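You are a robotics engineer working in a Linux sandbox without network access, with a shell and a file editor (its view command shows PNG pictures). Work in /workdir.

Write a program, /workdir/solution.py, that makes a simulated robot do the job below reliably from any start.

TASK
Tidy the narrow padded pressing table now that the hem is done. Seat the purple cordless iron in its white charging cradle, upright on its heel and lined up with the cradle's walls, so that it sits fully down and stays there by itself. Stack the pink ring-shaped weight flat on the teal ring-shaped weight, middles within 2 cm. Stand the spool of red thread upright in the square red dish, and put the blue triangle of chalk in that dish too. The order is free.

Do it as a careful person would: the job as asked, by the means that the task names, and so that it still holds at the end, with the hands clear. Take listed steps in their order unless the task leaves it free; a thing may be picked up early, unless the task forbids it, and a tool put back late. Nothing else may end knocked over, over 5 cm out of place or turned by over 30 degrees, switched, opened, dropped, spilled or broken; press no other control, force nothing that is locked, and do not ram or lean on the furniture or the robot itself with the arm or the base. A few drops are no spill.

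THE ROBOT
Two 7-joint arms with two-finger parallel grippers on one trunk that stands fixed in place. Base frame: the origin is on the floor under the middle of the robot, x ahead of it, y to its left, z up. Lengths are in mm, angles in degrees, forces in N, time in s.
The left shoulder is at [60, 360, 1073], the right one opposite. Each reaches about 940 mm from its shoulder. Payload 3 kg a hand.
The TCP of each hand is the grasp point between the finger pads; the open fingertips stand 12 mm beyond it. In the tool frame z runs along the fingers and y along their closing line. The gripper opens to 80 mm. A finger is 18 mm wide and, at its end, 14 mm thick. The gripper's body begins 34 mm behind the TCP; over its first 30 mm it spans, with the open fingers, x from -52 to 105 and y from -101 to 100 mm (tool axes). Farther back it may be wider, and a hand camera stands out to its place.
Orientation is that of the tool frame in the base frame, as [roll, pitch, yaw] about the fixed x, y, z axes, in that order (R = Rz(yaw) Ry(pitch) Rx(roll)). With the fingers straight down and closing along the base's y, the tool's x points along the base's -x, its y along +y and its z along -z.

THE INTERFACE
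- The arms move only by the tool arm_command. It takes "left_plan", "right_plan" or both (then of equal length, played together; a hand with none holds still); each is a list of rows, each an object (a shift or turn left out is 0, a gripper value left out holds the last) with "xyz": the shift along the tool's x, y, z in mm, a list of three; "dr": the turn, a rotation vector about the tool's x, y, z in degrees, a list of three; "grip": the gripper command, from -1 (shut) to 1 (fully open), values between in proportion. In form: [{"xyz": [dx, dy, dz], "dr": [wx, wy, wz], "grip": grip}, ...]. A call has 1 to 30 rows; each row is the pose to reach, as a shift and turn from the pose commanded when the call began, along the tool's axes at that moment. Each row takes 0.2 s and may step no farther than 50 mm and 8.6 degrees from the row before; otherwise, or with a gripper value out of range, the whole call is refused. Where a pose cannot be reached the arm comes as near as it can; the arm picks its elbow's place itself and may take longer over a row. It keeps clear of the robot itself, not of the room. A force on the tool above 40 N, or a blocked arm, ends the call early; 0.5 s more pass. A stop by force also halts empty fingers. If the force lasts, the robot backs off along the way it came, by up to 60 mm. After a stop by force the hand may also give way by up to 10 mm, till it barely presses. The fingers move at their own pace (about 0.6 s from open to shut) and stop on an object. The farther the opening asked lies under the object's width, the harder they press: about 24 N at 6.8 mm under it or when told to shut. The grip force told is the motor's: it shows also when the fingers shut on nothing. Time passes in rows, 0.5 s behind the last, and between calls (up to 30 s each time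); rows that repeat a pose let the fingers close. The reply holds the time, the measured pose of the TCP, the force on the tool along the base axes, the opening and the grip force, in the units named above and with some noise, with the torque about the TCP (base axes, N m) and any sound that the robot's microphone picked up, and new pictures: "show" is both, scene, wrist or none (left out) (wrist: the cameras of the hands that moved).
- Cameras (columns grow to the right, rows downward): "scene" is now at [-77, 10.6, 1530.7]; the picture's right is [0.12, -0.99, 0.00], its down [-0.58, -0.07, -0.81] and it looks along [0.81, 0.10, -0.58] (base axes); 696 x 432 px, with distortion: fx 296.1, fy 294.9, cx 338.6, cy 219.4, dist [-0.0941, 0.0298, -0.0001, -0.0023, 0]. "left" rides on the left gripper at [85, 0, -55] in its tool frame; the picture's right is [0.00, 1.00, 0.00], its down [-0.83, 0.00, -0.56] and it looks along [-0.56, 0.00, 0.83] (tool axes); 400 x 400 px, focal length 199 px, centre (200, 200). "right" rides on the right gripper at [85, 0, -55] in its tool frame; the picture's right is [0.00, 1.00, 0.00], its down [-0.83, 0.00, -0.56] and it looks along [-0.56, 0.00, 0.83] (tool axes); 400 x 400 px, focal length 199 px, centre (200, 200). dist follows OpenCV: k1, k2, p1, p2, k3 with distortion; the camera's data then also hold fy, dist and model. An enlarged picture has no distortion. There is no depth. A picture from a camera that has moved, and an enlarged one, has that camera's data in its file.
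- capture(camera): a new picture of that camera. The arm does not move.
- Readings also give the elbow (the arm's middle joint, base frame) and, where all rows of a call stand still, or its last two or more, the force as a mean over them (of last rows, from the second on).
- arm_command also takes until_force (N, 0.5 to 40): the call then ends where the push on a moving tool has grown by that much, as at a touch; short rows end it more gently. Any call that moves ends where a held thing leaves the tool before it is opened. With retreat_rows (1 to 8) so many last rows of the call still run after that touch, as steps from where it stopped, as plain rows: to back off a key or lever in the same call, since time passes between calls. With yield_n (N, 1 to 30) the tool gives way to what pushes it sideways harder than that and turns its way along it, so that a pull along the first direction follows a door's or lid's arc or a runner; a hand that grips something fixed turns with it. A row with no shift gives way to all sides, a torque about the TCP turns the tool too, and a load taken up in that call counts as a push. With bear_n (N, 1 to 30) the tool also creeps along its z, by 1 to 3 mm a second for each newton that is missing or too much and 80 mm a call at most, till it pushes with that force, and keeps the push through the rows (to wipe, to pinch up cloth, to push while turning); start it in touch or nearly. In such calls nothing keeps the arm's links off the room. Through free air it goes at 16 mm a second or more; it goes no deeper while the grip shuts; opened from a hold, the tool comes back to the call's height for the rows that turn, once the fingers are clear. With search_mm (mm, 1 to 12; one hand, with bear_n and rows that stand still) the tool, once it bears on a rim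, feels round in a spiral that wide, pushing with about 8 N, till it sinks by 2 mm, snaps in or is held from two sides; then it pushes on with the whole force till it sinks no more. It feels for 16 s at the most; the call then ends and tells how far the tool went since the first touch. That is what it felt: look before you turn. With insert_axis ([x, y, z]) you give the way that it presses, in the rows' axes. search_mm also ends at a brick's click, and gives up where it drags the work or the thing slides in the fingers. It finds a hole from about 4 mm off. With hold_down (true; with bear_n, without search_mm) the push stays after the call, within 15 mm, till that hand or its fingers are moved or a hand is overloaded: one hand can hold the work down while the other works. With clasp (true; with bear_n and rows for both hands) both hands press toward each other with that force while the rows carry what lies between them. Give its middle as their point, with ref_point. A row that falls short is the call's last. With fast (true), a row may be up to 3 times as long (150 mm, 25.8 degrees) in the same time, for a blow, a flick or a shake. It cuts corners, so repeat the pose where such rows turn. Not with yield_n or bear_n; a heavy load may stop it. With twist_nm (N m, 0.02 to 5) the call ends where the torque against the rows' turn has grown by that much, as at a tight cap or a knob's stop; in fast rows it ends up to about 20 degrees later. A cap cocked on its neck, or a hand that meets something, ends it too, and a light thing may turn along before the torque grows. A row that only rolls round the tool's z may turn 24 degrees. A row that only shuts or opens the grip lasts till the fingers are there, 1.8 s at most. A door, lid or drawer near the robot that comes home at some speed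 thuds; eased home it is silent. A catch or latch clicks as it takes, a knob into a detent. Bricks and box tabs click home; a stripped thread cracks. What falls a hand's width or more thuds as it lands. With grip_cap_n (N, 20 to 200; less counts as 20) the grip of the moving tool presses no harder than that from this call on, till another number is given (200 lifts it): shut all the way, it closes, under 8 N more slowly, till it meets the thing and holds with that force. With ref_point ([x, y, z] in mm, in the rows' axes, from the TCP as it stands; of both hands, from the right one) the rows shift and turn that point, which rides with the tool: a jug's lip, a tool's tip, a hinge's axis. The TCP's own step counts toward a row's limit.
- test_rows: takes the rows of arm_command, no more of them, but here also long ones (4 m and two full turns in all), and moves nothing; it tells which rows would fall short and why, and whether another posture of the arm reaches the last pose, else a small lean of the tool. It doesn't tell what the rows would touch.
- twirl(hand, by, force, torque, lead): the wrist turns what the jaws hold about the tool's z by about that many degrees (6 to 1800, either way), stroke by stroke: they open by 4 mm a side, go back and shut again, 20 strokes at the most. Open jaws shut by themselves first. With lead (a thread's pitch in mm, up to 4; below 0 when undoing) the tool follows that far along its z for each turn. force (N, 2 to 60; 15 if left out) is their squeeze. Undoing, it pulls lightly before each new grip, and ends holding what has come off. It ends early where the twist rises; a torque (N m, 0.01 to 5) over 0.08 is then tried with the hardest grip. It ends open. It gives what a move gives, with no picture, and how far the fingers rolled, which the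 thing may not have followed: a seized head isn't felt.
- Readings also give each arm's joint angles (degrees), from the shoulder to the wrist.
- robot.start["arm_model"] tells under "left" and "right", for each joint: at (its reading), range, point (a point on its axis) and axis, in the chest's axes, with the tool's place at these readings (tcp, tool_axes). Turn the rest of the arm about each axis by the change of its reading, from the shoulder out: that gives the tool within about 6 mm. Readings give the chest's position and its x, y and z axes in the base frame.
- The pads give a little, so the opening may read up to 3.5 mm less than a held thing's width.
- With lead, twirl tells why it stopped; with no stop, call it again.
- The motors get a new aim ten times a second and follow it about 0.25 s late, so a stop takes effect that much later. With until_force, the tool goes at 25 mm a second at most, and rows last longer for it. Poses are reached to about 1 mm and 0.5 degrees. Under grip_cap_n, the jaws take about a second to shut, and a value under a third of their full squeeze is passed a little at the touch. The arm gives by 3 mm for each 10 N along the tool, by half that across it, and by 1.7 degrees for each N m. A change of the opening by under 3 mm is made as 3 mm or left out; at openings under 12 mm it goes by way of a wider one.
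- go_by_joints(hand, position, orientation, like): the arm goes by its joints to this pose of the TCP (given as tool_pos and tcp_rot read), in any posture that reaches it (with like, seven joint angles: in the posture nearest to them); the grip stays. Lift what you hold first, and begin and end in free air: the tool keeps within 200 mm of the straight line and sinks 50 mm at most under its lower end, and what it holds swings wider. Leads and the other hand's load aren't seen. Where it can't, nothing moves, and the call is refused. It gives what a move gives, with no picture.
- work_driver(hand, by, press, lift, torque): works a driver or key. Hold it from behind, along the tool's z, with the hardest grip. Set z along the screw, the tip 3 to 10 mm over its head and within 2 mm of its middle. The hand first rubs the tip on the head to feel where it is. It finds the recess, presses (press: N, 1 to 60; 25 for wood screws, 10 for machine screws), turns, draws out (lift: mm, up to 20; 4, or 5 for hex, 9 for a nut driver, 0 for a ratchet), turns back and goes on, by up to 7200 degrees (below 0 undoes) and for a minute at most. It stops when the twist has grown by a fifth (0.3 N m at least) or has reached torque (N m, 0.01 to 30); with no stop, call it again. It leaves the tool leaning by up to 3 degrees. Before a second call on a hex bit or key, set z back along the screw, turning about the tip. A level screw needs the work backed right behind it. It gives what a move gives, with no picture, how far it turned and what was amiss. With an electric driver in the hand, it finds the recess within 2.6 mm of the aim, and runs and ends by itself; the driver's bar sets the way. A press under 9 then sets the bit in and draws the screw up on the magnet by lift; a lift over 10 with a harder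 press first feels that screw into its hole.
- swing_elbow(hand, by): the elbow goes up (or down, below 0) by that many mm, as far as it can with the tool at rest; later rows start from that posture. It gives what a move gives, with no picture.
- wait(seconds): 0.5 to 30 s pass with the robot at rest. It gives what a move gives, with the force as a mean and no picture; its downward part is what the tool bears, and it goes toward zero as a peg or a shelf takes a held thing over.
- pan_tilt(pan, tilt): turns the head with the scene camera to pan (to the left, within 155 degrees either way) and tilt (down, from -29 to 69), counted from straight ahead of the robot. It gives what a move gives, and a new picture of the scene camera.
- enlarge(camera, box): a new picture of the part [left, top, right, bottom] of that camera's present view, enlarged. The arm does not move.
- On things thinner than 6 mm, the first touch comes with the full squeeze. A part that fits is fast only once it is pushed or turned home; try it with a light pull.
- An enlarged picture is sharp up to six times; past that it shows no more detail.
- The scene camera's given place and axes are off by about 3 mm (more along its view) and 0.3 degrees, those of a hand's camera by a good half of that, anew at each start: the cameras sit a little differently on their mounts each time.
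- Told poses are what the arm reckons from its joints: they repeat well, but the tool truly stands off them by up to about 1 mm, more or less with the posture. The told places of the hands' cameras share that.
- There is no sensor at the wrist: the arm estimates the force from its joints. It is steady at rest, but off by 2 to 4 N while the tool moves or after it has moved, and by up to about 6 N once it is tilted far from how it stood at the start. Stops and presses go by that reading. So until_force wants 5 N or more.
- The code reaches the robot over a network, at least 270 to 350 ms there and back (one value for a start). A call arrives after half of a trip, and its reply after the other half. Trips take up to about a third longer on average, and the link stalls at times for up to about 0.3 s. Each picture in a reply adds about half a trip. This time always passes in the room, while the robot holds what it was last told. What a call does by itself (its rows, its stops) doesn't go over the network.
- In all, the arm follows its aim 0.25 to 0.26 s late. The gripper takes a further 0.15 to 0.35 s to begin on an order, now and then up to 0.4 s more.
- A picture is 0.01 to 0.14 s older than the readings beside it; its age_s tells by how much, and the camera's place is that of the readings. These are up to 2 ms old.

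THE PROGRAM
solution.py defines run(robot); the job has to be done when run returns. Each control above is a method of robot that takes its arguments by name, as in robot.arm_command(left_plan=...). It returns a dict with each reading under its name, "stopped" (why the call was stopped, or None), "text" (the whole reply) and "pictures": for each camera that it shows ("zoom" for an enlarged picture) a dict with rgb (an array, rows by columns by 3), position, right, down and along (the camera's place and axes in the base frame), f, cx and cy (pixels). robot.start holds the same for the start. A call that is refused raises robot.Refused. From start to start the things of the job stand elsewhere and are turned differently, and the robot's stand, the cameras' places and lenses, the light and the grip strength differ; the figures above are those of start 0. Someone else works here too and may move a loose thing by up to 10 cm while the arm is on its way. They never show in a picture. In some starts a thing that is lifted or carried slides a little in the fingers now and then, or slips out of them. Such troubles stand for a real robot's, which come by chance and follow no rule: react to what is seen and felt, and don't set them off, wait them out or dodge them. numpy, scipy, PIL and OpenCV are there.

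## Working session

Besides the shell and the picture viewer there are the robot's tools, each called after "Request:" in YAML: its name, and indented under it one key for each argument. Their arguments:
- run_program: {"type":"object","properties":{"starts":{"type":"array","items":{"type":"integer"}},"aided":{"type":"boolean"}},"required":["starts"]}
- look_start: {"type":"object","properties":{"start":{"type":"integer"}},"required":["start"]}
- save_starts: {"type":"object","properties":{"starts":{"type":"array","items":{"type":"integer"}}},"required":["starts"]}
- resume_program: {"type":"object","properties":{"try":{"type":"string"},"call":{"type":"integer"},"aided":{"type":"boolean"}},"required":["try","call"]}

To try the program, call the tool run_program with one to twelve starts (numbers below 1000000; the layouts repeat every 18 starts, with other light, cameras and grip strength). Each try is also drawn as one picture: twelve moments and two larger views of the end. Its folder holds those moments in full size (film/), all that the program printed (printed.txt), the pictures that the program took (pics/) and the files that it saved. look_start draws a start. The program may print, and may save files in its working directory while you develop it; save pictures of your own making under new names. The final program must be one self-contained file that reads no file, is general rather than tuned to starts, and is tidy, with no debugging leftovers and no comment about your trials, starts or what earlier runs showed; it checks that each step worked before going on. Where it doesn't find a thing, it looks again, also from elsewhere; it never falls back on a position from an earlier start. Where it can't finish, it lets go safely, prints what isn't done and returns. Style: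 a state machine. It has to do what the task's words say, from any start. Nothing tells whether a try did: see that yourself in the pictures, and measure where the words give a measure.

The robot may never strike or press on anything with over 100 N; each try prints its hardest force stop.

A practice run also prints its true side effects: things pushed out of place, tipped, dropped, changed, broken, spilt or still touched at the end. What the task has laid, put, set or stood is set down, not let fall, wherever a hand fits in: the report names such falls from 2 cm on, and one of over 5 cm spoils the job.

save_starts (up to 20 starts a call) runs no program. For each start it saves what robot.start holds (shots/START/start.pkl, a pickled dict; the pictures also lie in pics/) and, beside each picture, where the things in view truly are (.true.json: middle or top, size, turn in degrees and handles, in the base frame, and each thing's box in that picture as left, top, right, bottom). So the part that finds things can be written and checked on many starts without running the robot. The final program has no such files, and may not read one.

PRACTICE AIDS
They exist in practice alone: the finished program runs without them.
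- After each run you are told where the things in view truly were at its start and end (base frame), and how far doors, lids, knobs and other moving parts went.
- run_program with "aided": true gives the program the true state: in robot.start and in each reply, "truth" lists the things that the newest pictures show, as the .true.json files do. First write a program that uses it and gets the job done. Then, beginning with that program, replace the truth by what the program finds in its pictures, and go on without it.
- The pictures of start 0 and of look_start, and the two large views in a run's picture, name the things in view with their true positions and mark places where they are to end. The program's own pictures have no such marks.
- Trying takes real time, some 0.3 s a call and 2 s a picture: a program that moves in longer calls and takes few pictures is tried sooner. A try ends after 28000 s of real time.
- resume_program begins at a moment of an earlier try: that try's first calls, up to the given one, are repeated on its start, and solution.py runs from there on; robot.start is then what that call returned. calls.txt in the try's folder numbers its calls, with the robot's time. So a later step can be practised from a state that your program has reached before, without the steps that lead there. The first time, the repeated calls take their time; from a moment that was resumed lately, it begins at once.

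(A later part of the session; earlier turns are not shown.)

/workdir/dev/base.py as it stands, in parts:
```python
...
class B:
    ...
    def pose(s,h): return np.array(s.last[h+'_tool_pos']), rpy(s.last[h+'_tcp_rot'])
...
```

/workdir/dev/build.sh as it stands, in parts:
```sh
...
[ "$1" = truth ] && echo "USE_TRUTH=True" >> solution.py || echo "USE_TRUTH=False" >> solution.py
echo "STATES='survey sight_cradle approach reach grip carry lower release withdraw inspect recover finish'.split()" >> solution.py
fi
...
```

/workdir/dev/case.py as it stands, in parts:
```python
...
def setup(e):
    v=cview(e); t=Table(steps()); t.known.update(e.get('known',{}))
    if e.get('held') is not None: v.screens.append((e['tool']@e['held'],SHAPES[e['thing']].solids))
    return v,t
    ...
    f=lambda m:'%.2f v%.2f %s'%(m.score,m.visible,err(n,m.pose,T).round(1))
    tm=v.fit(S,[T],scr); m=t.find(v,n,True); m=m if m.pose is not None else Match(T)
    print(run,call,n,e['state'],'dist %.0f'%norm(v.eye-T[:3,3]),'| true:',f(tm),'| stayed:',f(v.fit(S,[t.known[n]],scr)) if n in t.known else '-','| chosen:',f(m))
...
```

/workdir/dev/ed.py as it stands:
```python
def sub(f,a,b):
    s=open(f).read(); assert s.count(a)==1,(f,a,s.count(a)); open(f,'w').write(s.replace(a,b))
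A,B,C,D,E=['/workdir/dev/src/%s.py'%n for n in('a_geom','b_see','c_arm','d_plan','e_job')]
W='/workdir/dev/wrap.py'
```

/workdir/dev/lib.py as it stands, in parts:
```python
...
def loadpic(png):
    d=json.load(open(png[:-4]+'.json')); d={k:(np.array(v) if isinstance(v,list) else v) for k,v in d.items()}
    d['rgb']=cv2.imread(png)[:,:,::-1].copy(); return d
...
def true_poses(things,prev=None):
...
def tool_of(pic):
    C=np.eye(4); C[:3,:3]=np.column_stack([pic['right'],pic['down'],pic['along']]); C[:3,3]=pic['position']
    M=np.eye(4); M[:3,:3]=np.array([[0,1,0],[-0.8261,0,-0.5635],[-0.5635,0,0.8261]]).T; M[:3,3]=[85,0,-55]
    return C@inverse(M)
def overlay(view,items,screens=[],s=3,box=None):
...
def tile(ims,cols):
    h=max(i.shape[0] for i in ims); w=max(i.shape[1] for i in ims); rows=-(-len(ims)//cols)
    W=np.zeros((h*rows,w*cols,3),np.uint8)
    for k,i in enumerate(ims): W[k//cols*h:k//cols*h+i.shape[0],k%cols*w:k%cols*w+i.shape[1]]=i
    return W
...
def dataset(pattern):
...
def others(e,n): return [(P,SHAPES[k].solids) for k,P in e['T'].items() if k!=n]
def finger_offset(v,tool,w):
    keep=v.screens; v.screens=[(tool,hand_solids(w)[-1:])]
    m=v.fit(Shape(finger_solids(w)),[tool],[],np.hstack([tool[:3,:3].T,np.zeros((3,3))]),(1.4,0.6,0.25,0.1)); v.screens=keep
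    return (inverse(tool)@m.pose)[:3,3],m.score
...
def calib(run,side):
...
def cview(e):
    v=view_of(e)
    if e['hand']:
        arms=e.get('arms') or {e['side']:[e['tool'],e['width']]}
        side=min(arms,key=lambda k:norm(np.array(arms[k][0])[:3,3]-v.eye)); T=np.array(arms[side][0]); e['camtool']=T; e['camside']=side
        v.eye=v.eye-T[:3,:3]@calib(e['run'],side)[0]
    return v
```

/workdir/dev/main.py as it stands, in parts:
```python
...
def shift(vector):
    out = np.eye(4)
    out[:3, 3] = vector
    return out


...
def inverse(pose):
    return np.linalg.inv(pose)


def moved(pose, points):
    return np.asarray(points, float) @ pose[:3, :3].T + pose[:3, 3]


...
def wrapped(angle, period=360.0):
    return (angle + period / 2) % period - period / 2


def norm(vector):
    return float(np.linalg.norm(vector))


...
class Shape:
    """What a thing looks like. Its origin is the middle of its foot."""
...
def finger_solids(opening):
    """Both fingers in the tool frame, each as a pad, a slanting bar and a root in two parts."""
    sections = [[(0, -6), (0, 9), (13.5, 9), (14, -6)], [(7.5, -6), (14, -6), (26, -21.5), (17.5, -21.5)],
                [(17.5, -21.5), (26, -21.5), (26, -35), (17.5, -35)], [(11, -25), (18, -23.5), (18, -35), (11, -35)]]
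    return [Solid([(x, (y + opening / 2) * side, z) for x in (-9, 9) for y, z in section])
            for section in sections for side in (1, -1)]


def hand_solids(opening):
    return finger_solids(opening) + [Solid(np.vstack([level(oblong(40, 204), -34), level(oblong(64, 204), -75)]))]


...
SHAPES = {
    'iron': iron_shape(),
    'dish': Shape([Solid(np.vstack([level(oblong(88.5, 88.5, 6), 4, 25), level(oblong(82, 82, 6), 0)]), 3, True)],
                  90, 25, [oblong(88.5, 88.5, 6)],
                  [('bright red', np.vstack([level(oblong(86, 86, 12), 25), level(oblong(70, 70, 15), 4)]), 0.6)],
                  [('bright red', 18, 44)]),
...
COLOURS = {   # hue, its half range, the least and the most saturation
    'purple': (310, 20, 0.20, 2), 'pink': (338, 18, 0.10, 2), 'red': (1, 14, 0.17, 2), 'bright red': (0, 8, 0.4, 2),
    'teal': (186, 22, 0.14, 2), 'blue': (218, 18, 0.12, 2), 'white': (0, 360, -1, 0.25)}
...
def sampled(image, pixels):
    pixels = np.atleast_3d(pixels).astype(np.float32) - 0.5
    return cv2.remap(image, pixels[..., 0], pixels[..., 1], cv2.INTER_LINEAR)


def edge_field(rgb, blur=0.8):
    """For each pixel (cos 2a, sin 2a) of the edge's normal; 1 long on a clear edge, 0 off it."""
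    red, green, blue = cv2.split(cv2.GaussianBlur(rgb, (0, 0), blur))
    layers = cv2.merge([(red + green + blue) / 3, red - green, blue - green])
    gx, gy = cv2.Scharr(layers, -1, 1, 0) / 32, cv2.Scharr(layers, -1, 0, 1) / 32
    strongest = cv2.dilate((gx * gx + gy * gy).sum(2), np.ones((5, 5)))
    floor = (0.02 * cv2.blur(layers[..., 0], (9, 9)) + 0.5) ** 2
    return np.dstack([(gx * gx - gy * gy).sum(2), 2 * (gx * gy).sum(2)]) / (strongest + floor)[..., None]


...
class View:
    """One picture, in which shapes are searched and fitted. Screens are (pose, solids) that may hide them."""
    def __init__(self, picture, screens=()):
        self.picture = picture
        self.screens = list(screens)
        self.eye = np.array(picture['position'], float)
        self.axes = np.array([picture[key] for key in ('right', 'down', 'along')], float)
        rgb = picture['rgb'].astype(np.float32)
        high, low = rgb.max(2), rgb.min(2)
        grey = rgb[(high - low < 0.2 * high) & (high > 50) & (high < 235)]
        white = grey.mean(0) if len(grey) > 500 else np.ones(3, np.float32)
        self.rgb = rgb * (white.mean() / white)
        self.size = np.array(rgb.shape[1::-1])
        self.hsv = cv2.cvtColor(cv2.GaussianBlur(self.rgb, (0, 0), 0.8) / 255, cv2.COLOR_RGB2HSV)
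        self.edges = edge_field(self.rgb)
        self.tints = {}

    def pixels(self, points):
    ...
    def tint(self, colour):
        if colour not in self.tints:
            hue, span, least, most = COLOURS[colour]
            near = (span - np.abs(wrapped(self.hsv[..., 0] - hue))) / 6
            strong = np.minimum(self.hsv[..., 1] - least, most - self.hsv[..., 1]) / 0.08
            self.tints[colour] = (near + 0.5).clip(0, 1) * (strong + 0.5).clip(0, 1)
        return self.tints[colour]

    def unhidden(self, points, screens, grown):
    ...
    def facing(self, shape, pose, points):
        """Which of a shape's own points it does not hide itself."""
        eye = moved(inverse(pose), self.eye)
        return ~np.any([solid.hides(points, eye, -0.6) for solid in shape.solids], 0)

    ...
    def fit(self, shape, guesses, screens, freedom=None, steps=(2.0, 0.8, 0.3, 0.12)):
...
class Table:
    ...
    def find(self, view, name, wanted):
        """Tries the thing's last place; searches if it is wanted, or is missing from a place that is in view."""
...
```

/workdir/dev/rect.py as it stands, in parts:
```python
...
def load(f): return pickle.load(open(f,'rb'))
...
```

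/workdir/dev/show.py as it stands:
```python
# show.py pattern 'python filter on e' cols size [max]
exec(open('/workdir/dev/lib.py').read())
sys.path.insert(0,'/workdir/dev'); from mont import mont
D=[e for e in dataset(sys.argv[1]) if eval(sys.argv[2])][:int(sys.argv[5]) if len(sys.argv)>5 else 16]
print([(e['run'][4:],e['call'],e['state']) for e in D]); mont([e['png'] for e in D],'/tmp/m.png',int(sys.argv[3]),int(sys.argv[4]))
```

```bash
cd /workdir && sed -i "s/m=t.find(v,n,True)/m=t.find(v,n,True); m=m if m.pose is not None else Match(T)/" dev/case.py; python3 dev/case.py 019_start36 116 'pink ring' 019_start23 50 chalk 019_start23 59 chalk; cat > dev/hues.py <<'E'
exec(open('/workdir/dev/case.py').read().split('if __name__')[0])
R={}
for e in dataset(sys.argv[1]):
    v=cview(e)
    for n,T in e['T'].items():
        if n not in e['inview']: continue
        S=SHAPES[n]; scr=others(e,n)
        for colour,skin,needed in S.skins:
            p=moved(T,skin[v.facing(S,T,skin)]); p=p[v.unhidden(p,scr,1.0)]
            if len(p)<12 or not e['hand']: continue
            px=v.pixels(p)[None]; hsv=sampled(v.rgb,px); hsv=cv2.cvtColor(hsv/255,cv2.COLOR_RGB2HSV)[0]
            R.setdefault((n,colour,needed),[]).append([np.median(wrapped(hsv[:,0]-COLOURS[colour][0])),np.median(hsv[:,1]),sampled(v.tint(colour),px).mean(),int(e['run'].split('start')[1]),e['call']])
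np.set_printoptions(suppress=True,linewidth=200)
for k,r in R.items():
    r=np.array(r); print(k,len(r),'dhue',np.percentile(r[:,0],[1,50,99]).round(),'sat',np.percentile(r[:,1],[1,10,50,99]).round(2),'share',np.percentile(r[:,2],[1,5,50]).round(2),r[np.argsort(r[:,2])[:2],3:].astype(int).tolist())
E
python3 dev/hues.py '019*'
```

```text
019_start36 116 pink ring reach dist 110 | true: 0.71 v1.00 [-0.3  0.7  0.   0. ] | stayed: 0.70 v1.00 [-0.3  0.8  0.   0. ] | chosen: 0.70 v1.00 [-0.3  0.8  0.   0. ]
019_start23 50 chalk survey dist 762 | true: 0.00 v0.00 [0. 0. 0. 0.] | stayed: - | chosen: 0.00 v0.00 [0. 0. 0. 0.]
('cradle', 'white', 0.9) 33 dhue [-151.  -78.   75.] sat [0.01 0.01 0.01 0.03] share [1. 1. 1.] [[23, 8], [23, 9]]
('teal ring', 'teal', 0.45) 115 dhue [-3.  0. 11.] sat [0.05 0.18 0.4  0.59] share [0.27 0.44 0.87] [[36, 62], [36, 83]]
('spool', 'red', 0.4) 87 dhue [-34.  -1.   3.] sat [0.09 0.18 0.29 0.44] share [0.   0.25 0.76] [[35, 19], [35, 24]]
('spool', 'white', 0.7) 53 dhue [ 36.  59. 125.] sat [0.02 0.02 0.04 0.23] share [0.8 1.  1. ] [[23, 100], [23, 103]]
('pink ring', 'pink', 0.45) 100 dhue [-3.  5. 22.] sat [0.06 0.16 0.26 0.39] share [0.21 0.4  0.76] [[23, 70], [23, 74]]
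('dish', 'bright red', 0.6) 58 dhue [-4.  1.  2.] sat [0.43 0.54 0.65 0.75] share [0.5  0.58 0.91] [[41, 61], [41, 82]]
('chalk', 'blue', 0.7) 69 dhue [-2.  1. 11.] sat [0.11 0.13 0.3  0.34] share [0.41 0.51 1.  ] [[23, 62], [23, 60]]Traceback (most recent call last):
  File "/workdir/dev/case.py", line 16, in <module>
    s=max(1,int(round(210/r))); im=overlay(v,[(S,T,(0,255,0)),(S,m.pose,(0,255,255))],scr,s,box); ims.append(cv2.resize(im,(420,int(420*im.shape[0]/im.shape[1]))))
                                                                                                             ~~~~~~~~~~^^^^^^^^^^^^^^^^^^^^^^^^^^^^^^^^^^^^^^^^^^^
cv2.error: OpenCV(4.12.0) /io/opencv/modules/imgproc/src/resize.cpp:4208: error: (-215:Assertion failed) !ssize.empty() in function 'resize'
```

```bash
cd /workdir && python3 dev/show.py '019_start[234]*' "(e['run'][-2:],e['call']) in [('23',49),('23',51),('23',53),('23',59),('23',70),('36',116),('36',118),('41',24)]" 4 340 8
```

```text
[('start23', 49, 'survey'), ('start23', 51, 'survey'), ('start23', 53, 'survey'), ('start23', 59, 'approach'), ('start23', 70, 'reach'), ('start36', 116, 'reach'), ('start36', 118, 'grip'), ('start41', 24, 'grip')]
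```

View /tmp/m.png

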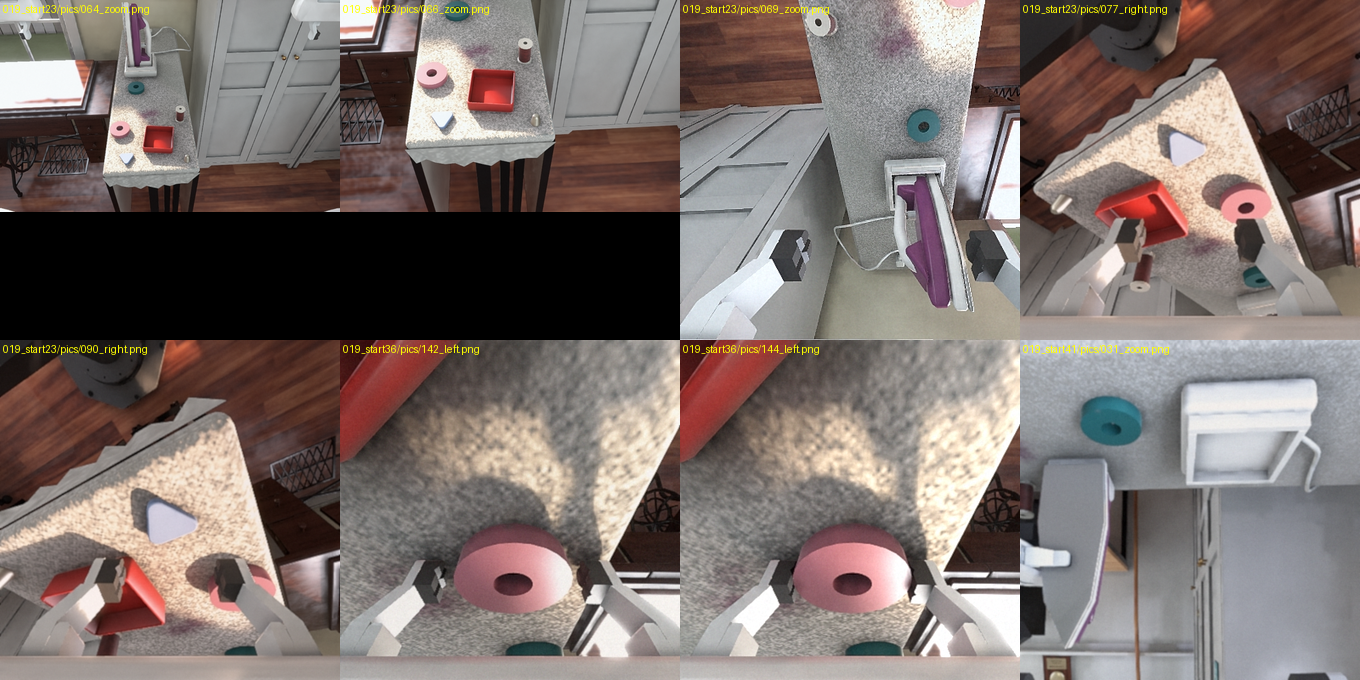

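Request:
save_starts:
  starts: [100,101,102,103,104,105,106,107,108,109,110,111,112,113,114,115,116,117,118,119]

```text
shots/100: start.pkl, pics/000_scene.true.json, pics/000_right.true.json, pics/000_left.true.json
shots/101: start.pkl, pics/000_scene.true.json, pics/000_right.true.json, pics/000_left.true.json
shots/102: start.pkl, pics/000_scene.true.json, pics/000_right.true.json, pics/000_left.true.json
shots/103: start.pkl, pics/000_scene.true.json, pics/000_right.true.json, pics/000_left.true.json
shots/104: start.pkl, pics/000_scene.true.json, pics/000_right.true.json, pics/000_left.true.json
shots/105: start.pkl, pics/000_scene.true.json, pics/000_right.true.json, pics/000_left.true.json
shots/106: start.pkl, pics/000_scene.true.json, pics/000_right.true.json, pics/000_left.true.json
shots/107: start.pkl, pics/000_scene.true.json, pics/000_right.true.json, pics/000_left.true.json
shots/108: start.pkl, pics/000_scene.true.json, pics/000_right.true.json, pics/000_left.true.json
shots/109: start.pkl, pics/000_scene.true.json, pics/000_right.true.json, pics/000_left.true.json
shots/110: start.pkl, pics/000_scene.true.json, pics/000_right.true.json, pics/000_left.true.json
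shots/111: start.pkl, pics/000_scene.true.json, pics/000_right.true.json, pics/000_left.true.json
shots/112: start.pkl, pics/000_scene.true.json, pics/000_right.true.json, pics/000_left.true.json
shots/113: start.pkl, pics/000_scene.true.json, pics/000_right.true.json, pics/000_left.true.json
shots/114: start.pkl, pics/000_scene.true.json, pics/000_right.true.json, pics/000_left.true.json
shots/115: start.pkl, pics/000_scene.true.json, pics/000_right.true.json, pics/000_left.true.json
shots/116: start.pkl, pics/000_scene.true.json, pics/000_right.true.json, pics/000_left.true.json
shots/117: start.pkl, pics/000_scene.true.json, pics/000_right.true.json, pics/000_left.true.json
shots/118: start.pkl, pics/000_scene.true.json, pics/000_right.true.json, pics/000_left.true.json
shots/119: start.pkl, pics/000_scene.true.json, pics/000_right.true.json, pics/000_left.true.json
```

Request:
save_starts:
  starts: [120,121,122,123,124,125,126,127,128,129,130,131,132,133,134,135,136,137,138,139]

```text
shots/120: start.pkl, pics/000_scene.true.json, pics/000_right.true.json, pics/000_left.true.json
shots/121: start.pkl, pics/000_scene.true.json, pics/000_right.true.json, pics/000_left.true.json
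shots/122: start.pkl, pics/000_scene.true.json, pics/000_right.true.json, pics/000_left.true.json
shots/123: start.pkl, pics/000_scene.true.json, pics/000_right.true.json, pics/000_left.true.json
shots/124: start.pkl, pics/000_scene.true.json, pics/000_right.true.json, pics/000_left.true.json
shots/125: start.pkl, pics/000_scene.true.json, pics/000_right.true.json, pics/000_left.true.json
shots/126: start.pkl, pics/000_scene.true.json, pics/000_right.true.json, pics/000_left.true.json
shots/127: start.pkl, pics/000_scene.true.json, pics/000_right.true.json, pics/000_left.true.json
shots/128: start.pkl, pics/000_scene.true.json, pics/000_right.true.json, pics/000_left.true.json
shots/129: start.pkl, pics/000_scene.true.json, pics/000_right.true.json, pics/000_left.true.json
shots/130: start.pkl, pics/000_scene.true.json, pics/000_right.true.json, pics/000_left.true.json
shots/131: start.pkl, pics/000_scene.true.json, pics/000_right.true.json, pics/000_left.true.json
shots/132: start.pkl, pics/000_scene.true.json, pics/000_right.true.json, pics/000_left.true.json
shots/133: start.pkl, pics/000_scene.true.json, pics/000_right.true.json, pics/000_left.true.json
shots/134: start.pkl, pics/000_scene.true.json, pics/000_right.true.json, pics/000_left.true.json
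shots/135: start.pkl, pics/000_scene.true.json, pics/000_right.true.json, pics/000_left.true.json
shots/136: start.pkl, pics/000_scene.true.json, pics/000_right.true.json, pics/000_left.true.json
shots/137: start.pkl, pics/000_scene.true.json, pics/000_right.true.json, pics/000_left.true.json
shots/138: start.pkl, pics/000_scene.true.json, pics/000_right.true.json, pics/000_left.true.json
shots/139: start.pkl, pics/000_scene.true.json, pics/000_right.true.json, pics/000_left.true.json
```

Request:
save_starts:
  starts: [140,141,142,143,144,145,146,147,148,149,150,151,152,153,154,155,156,157,23,36]

```text
shots/140: start.pkl, pics/000_scene.true.json, pics/000_right.true.json, pics/000_left.true.json
shots/141: start.pkl, pics/000_scene.true.json, pics/000_right.true.json, pics/000_left.true.json
shots/142: start.pkl, pics/000_scene.true.json, pics/000_right.true.json, pics/000_left.true.json
shots/143: start.pkl, pics/000_scene.true.json, pics/000_right.true.json, pics/000_left.true.json
shots/144: start.pkl, pics/000_scene.true.json, pics/000_right.true.json, pics/000_left.true.json
shots/145: start.pkl, pics/000_scene.true.json, pics/000_right.true.json, pics/000_left.true.json
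shots/146: start.pkl, pics/000_scene.true.json, pics/000_right.true.json, pics/000_left.true.json
shots/147: start.pkl, pics/000_scene.true.json, pics/000_right.true.json, pics/000_left.true.json
shots/148: start.pkl, pics/000_scene.true.json, pics/000_right.true.json, pics/000_left.true.json
shots/149: start.pkl, pics/000_scene.true.json, pics/000_right.true.json, pics/000_left.true.json
shots/150: start.pkl, pics/000_scene.true.json, pics/000_right.true.json, pics/000_left.true.json
shots/151: start.pkl, pics/000_scene.true.json, pics/000_right.true.json, pics/000_left.true.json
shots/152: start.pkl, pics/000_scene.true.json, pics/000_right.true.json, pics/000_left.true.json
shots/153: start.pkl, pics/000_scene.true.json, pics/000_right.true.json, pics/000_left.true.json
shots/154: start.pkl, pics/000_scene.true.json, pics/000_right.true.json, pics/000_left.true.json
shots/155: start.pkl, pics/000_scene.true.json, pics/000_right.true.json, pics/000_left.true.json
shots/156: start.pkl, pics/000_scene.true.json, pics/000_right.true.json, pics/000_left.true.json
shots/157: start.pkl, pics/000_scene.true.json, pics/000_right.true.json, pics/000_left.true.json
shots/23: start.pkl, pics/000_scene.true.json, pics/000_right.true.json, pics/000_left.true.json
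shots/36: start.pkl, pics/000_scene.true.json, pics/000_right.true.json, pics/000_left.true.json
```

```bash
cd /workdir && cat > /tmp/t13.py <<'E'
exec(open('/workdir/dev/lib.py').read())
R=[];V=[]
for d in sorted(glob.glob('shots/*')):
    for side in ('left','right'):
        pic=loadpic(f'{d}/pics/000_{side}.png'); T=tool_of(pic); v=View(pic)
        off,s=finger_offset(v,T,80.0); R.append(np.r_[off,s,int(d[6:])]); V.append((v,T))
R=np.array(R); np.set_printoptions(suppress=True); print(len(R),R[:,:4].mean(0).round(2),R[:,:4].std(0).round(2))
o=list(np.argsort(-np.linalg.norm(R[:,:3],axis=1))[:4])+list(np.argsort(R[:,3])[:3])+list(np.where(R[:,4]==36)[0][:1]); print(R[o].round(2))
print('later 36',calib('019_start36','left'))
cv2.imwrite('/tmp/m.png',tile([overlay(V[i][0],[(Shape(finger_solids(80)),V[i][1]@shift(R[i,:3]),(0,0,255))],[(V[i][1],hand_solids(80)[-1:])],2,(20,235,380,385)) for i in o],2))
E
python3 /tmp/t13.py
```

```text
156 [ 0.52  0.02 -0.18  0.4 ] [1.49 0.92 1.75 0.02]
[[  5.45  -0.    -3.5    0.4  137.  ]
 [  4.2    2.1   -3.85   0.41 120.  ]
 [  2.45  -0.15  -4.3    0.42 144.  ]
 [  1.9   -1.75  -3.75   0.43 113.  ]
 [  0.75   0.    -0.6    0.34 124.  ]
 [ -0.1   -2.     2.4    0.35  15.  ]
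 [  1.15  -0.65   1.15   0.36 107.  ]
 [ -0.6    1.15  -1.5    0.41  36.  ]]
later 36 (array([-1.125,  0.7  , -0.325]), 1)
```

View /tmp/m.png

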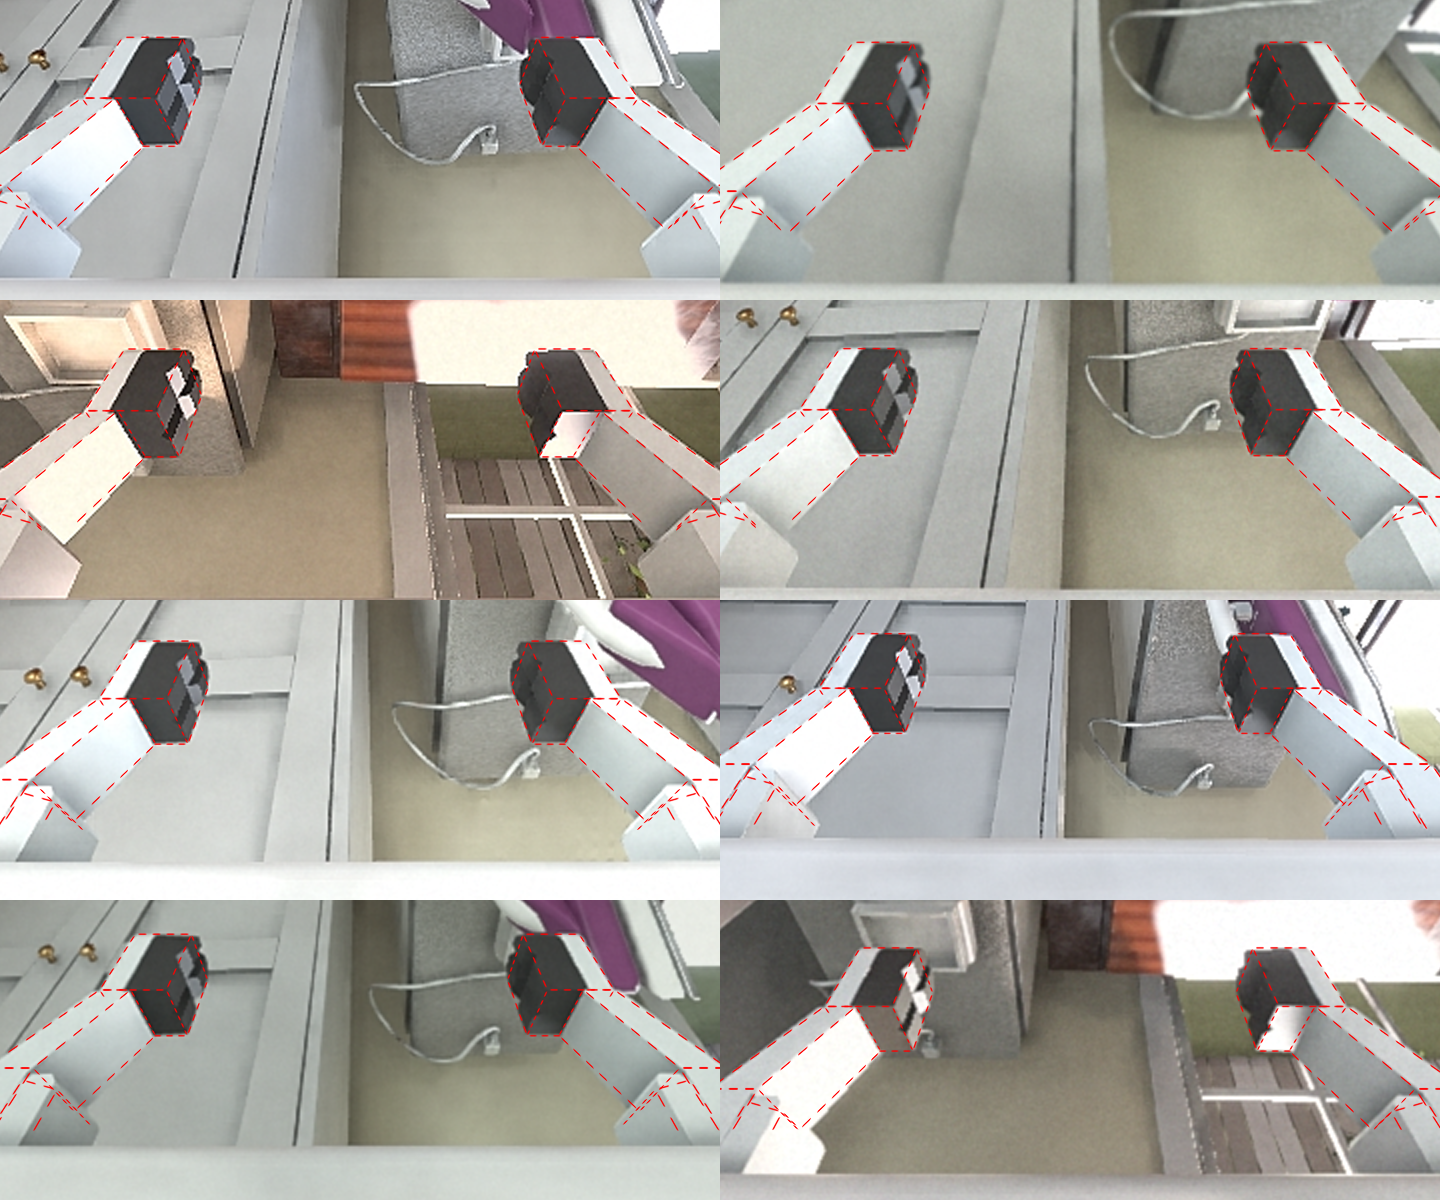

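```bash
cd /workdir && cat > /tmp/t14.py <<'E'
exec(open('/workdir/dev/case.py').read().split('if __name__')[0])
for run in ('019_start36','019_start41','019_start23','019_start35'):
    o=[]
    for e in dataset(run):
        if e['state']=='sight_cradle':
            v,t=setup(e); o.append(t.find(v,'cradle',True).pose[1,3]-e['T']['cradle'][1,3])
    print(run,'cradle y error right, left:',np.round(o,1))
E
python3 /tmp/t14.py; cat > dev/hues2.py <<'E'
exec(open('/workdir/dev/case.py').read().split('if __name__')[0])
R={}; FP={}
def add(v,TT,inview,tag):
    for n,T in TT.items():
        if n not in inview: continue
        S=SHAPES[n]; scr=[(P,SHAPES[k].solids) for k,P in TT.items() if k!=n]
        if norm(v.eye-T[:3,3])/v.picture['f']>2.6: continue
        for colour,skin,needed in S.skins:
            p=moved(T,skin[v.facing(S,T,skin)]); k=v.unhidden(p,scr,1.0)
            if k.sum()<10 or k.mean()<0.9: continue
            F=v.fit(S,[T],scr).pose; p=moved(F@inverse(T),p[k])
            px=v.pixels(p)[None]; hsv=cv2.cvtColor(cv2.cvtColor(v.hsv,cv2.COLOR_HSV2RGB)[px[0,:,1].astype(int).clip(0,v.size[1]-1),px[0,:,0].astype(int).clip(0,v.size[0]-1)][None],cv2.COLOR_RGB2HSV)[0]
            R.setdefault((n,colour,needed),[]).append([np.median(wrapped(hsv[:,0]-COLOURS[colour][0])),np.median(hsv[:,1]),sampled(v.tint(colour),px).mean(),*tag])
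for d in sorted(glob.glob('shots/*')):
    for cam in ('scene','left','right'):
        pic=loadpic(f'{d}/pics/000_{cam}.png'); j=json.load(open(f'{d}/pics/000_{cam}.true.json')); j=j['things'] if isinstance(j,dict) else j
        if cam=='scene': TT=true_poses(j)
        add(View(pic,[] if cam=='scene' else [(tool_of(pic),hand_solids(80))]),TT,set(true_poses(j,TT)),(int(d[6:]),-len(cam)))
for e in dataset(sys.argv[1]):
    if e['state'] in('survey','approach','reach','inspect') and not(e.get('thing')=='iron' and e['state']=='reach'): add(cview(e),e['T'],e['inview'],(int(e['run'].split('start')[1]),e['call']))
np.set_printoptions(suppress=True,linewidth=200)
for k,r in R.items():
    r=np.array(r); print(k,len(r),'dhue',np.percentile(r[:,0],[1,50,99]).round(),'sat',np.percentile(r[:,1],[0,2,10,50,99]).round(2),'share',np.percentile(r[:,2],[0,2,5,50]).round(2),r[np.argsort(r[:,2])[:3],3:].astype(int).tolist())
E
python3 dev/hues2.py '019*'
python3 - <<'E'
exec(open('/workdir/dev/ed.py').read())
sub(B,'''        rgb = picture['rgb'].astype(np.float32)
        high, low = rgb.max(2), rgb.min(2)
        grey = rgb[(high - low < 0.2 * high) & (high > 50) & (high < 235)]
        white = grey.mean(0) if len(grey) > 500 else np.ones(3, np.float32)
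        self.rgb = rgb * (white.mean() / white)
        self.size = np.array(rgb.shape[1::-1])
''','''        self.rgb = balanced(picture['rgb'].astype(np.float32))
        self.size = np.array(self.rgb.shape[1::-1])
''')
sub(B,'''def edge_field(''','''def balanced(rgb):
    """Takes out the colour of the light, as the greyish pixels show it: first overall, then patch by patch."""
    for window in (1401, 121):
        high, low = rgb.max(2), rgb.min(2)
        grey = (high - low < 0.22 * high) & (high > 50)
        white = cv2.blur(rgb * grey[..., None], (window, window)) + 8
        rgb = rgb * white.mean(2, keepdims=True) / white
    return rgb


def edge_field(''')
E
echo LOCAL; python3 dev/hues2.py '019*'
```

```text
019_start36 cradle y error right, left: [ 2.4 -2.9]
019_start41 cradle y error right, left: [-0.4 -0. ]
019_start23 cradle y error right, left: [ 1.2 -1.3]
019_start35 cradle y error right, left: [-0.4 -3.7]
('pink ring', 'pink', 0.45) 196 dhue [-11.   3.  17.] sat [0.11 0.17 0.22 0.27 0.33] share [0.5  0.54 0.65 0.97] [[41, 85], [36, 83], [23, 84]]
('teal ring', 'teal', 0.45) 150 dhue [-10.  -1.   7.] sat [0.07 0.09 0.26 0.4  0.55] share [0.4  0.45 0.66 0.95] [[119, -5], [36, -5], [36, 12]]
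('chalk', 'blue', 0.7) 154 dhue [-14.   0.  10.] sat [0.06 0.11 0.15 0.29 0.34] share [0.   0.29 0.43 1.  ] [[23, 51], [23, 4], [145, -5]]
('spool', 'red', 0.4) 189 dhue [-7. -0. 15.] sat [0.08 0.1  0.15 0.23 0.39] share [0.03 0.09 0.27 0.64] [[137, -5], [119, -5], [11, -5]]
('spool', 'white', 0.7) 175 dhue [-159.   56.  129.] sat [0.   0.01 0.02 0.03 0.11] share [1. 1. 1. 1.] [[0, -5], [1, -5], [1, -5]]
('dish', 'bright red', 0.6) 104 dhue [-1.  0.  2.] sat [0.52 0.55 0.58 0.62 0.71] share [0.79 0.81 0.83 0.9 ] [[141, -5], [105, -5], [141, -5]]
('cradle', 'white', 0.9) 40 dhue [-166. -123.  131.] sat [0.01 0.01 0.01 0.03 0.08] share [1. 1. 1. 1.] [[10, -4], [101, -4], [102, -4]]
LOCAL
('pink ring', 'pink', 0.45) 196 dhue [-2.  2. 10.] sat [0.1  0.14 0.2  0.25 0.31] share [0.44 0.53 0.68 0.96] [[23, 84], [41, 85], [36, 83]]
('teal ring', 'teal', 0.45) 150 dhue [-6. -1.  5.] sat [0.07 0.09 0.27 0.41 0.54] share [0.4  0.44 0.67 0.95] [[119, -5], [36, -5], [36, 12]]
('chalk', 'blue', 0.7) 154 dhue [-7. -1.  5.] sat [0.07 0.14 0.19 0.3  0.35] share [0.01 0.6  0.84 1.  ] [[23, 51], [23, 4], [141, -5]]
('spool', 'red', 0.4) 189 dhue [-9. -1. 13.] sat [0.04 0.08 0.14 0.22 0.39] share [0.   0.03 0.21 0.62] [[113, -5], [11, -5], [137, -5]]
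('spool', 'white', 0.7) 175 dhue [-164.   68.  162.] sat [0.01 0.01 0.02 0.03 0.11] share [1. 1. 1. 1.] [[0, -5], [1, -5], [1, -5]]
('dish', 'bright red', 0.6) 104 dhue [-1. -0.  1.] sat [0.52 0.54 0.58 0.62 0.69] share [0.79 0.8  0.81 0.89] [[5, -5], [36, 107], [141, -5]]
('cradle', 'white', 0.9) 40 dhue [-153. -122.   19.] sat [0.01 0.01 0.01 0.02 0.07] share [1. 1. 1. 1.] [[10, -4], [101, -4], [102, -4]]
```

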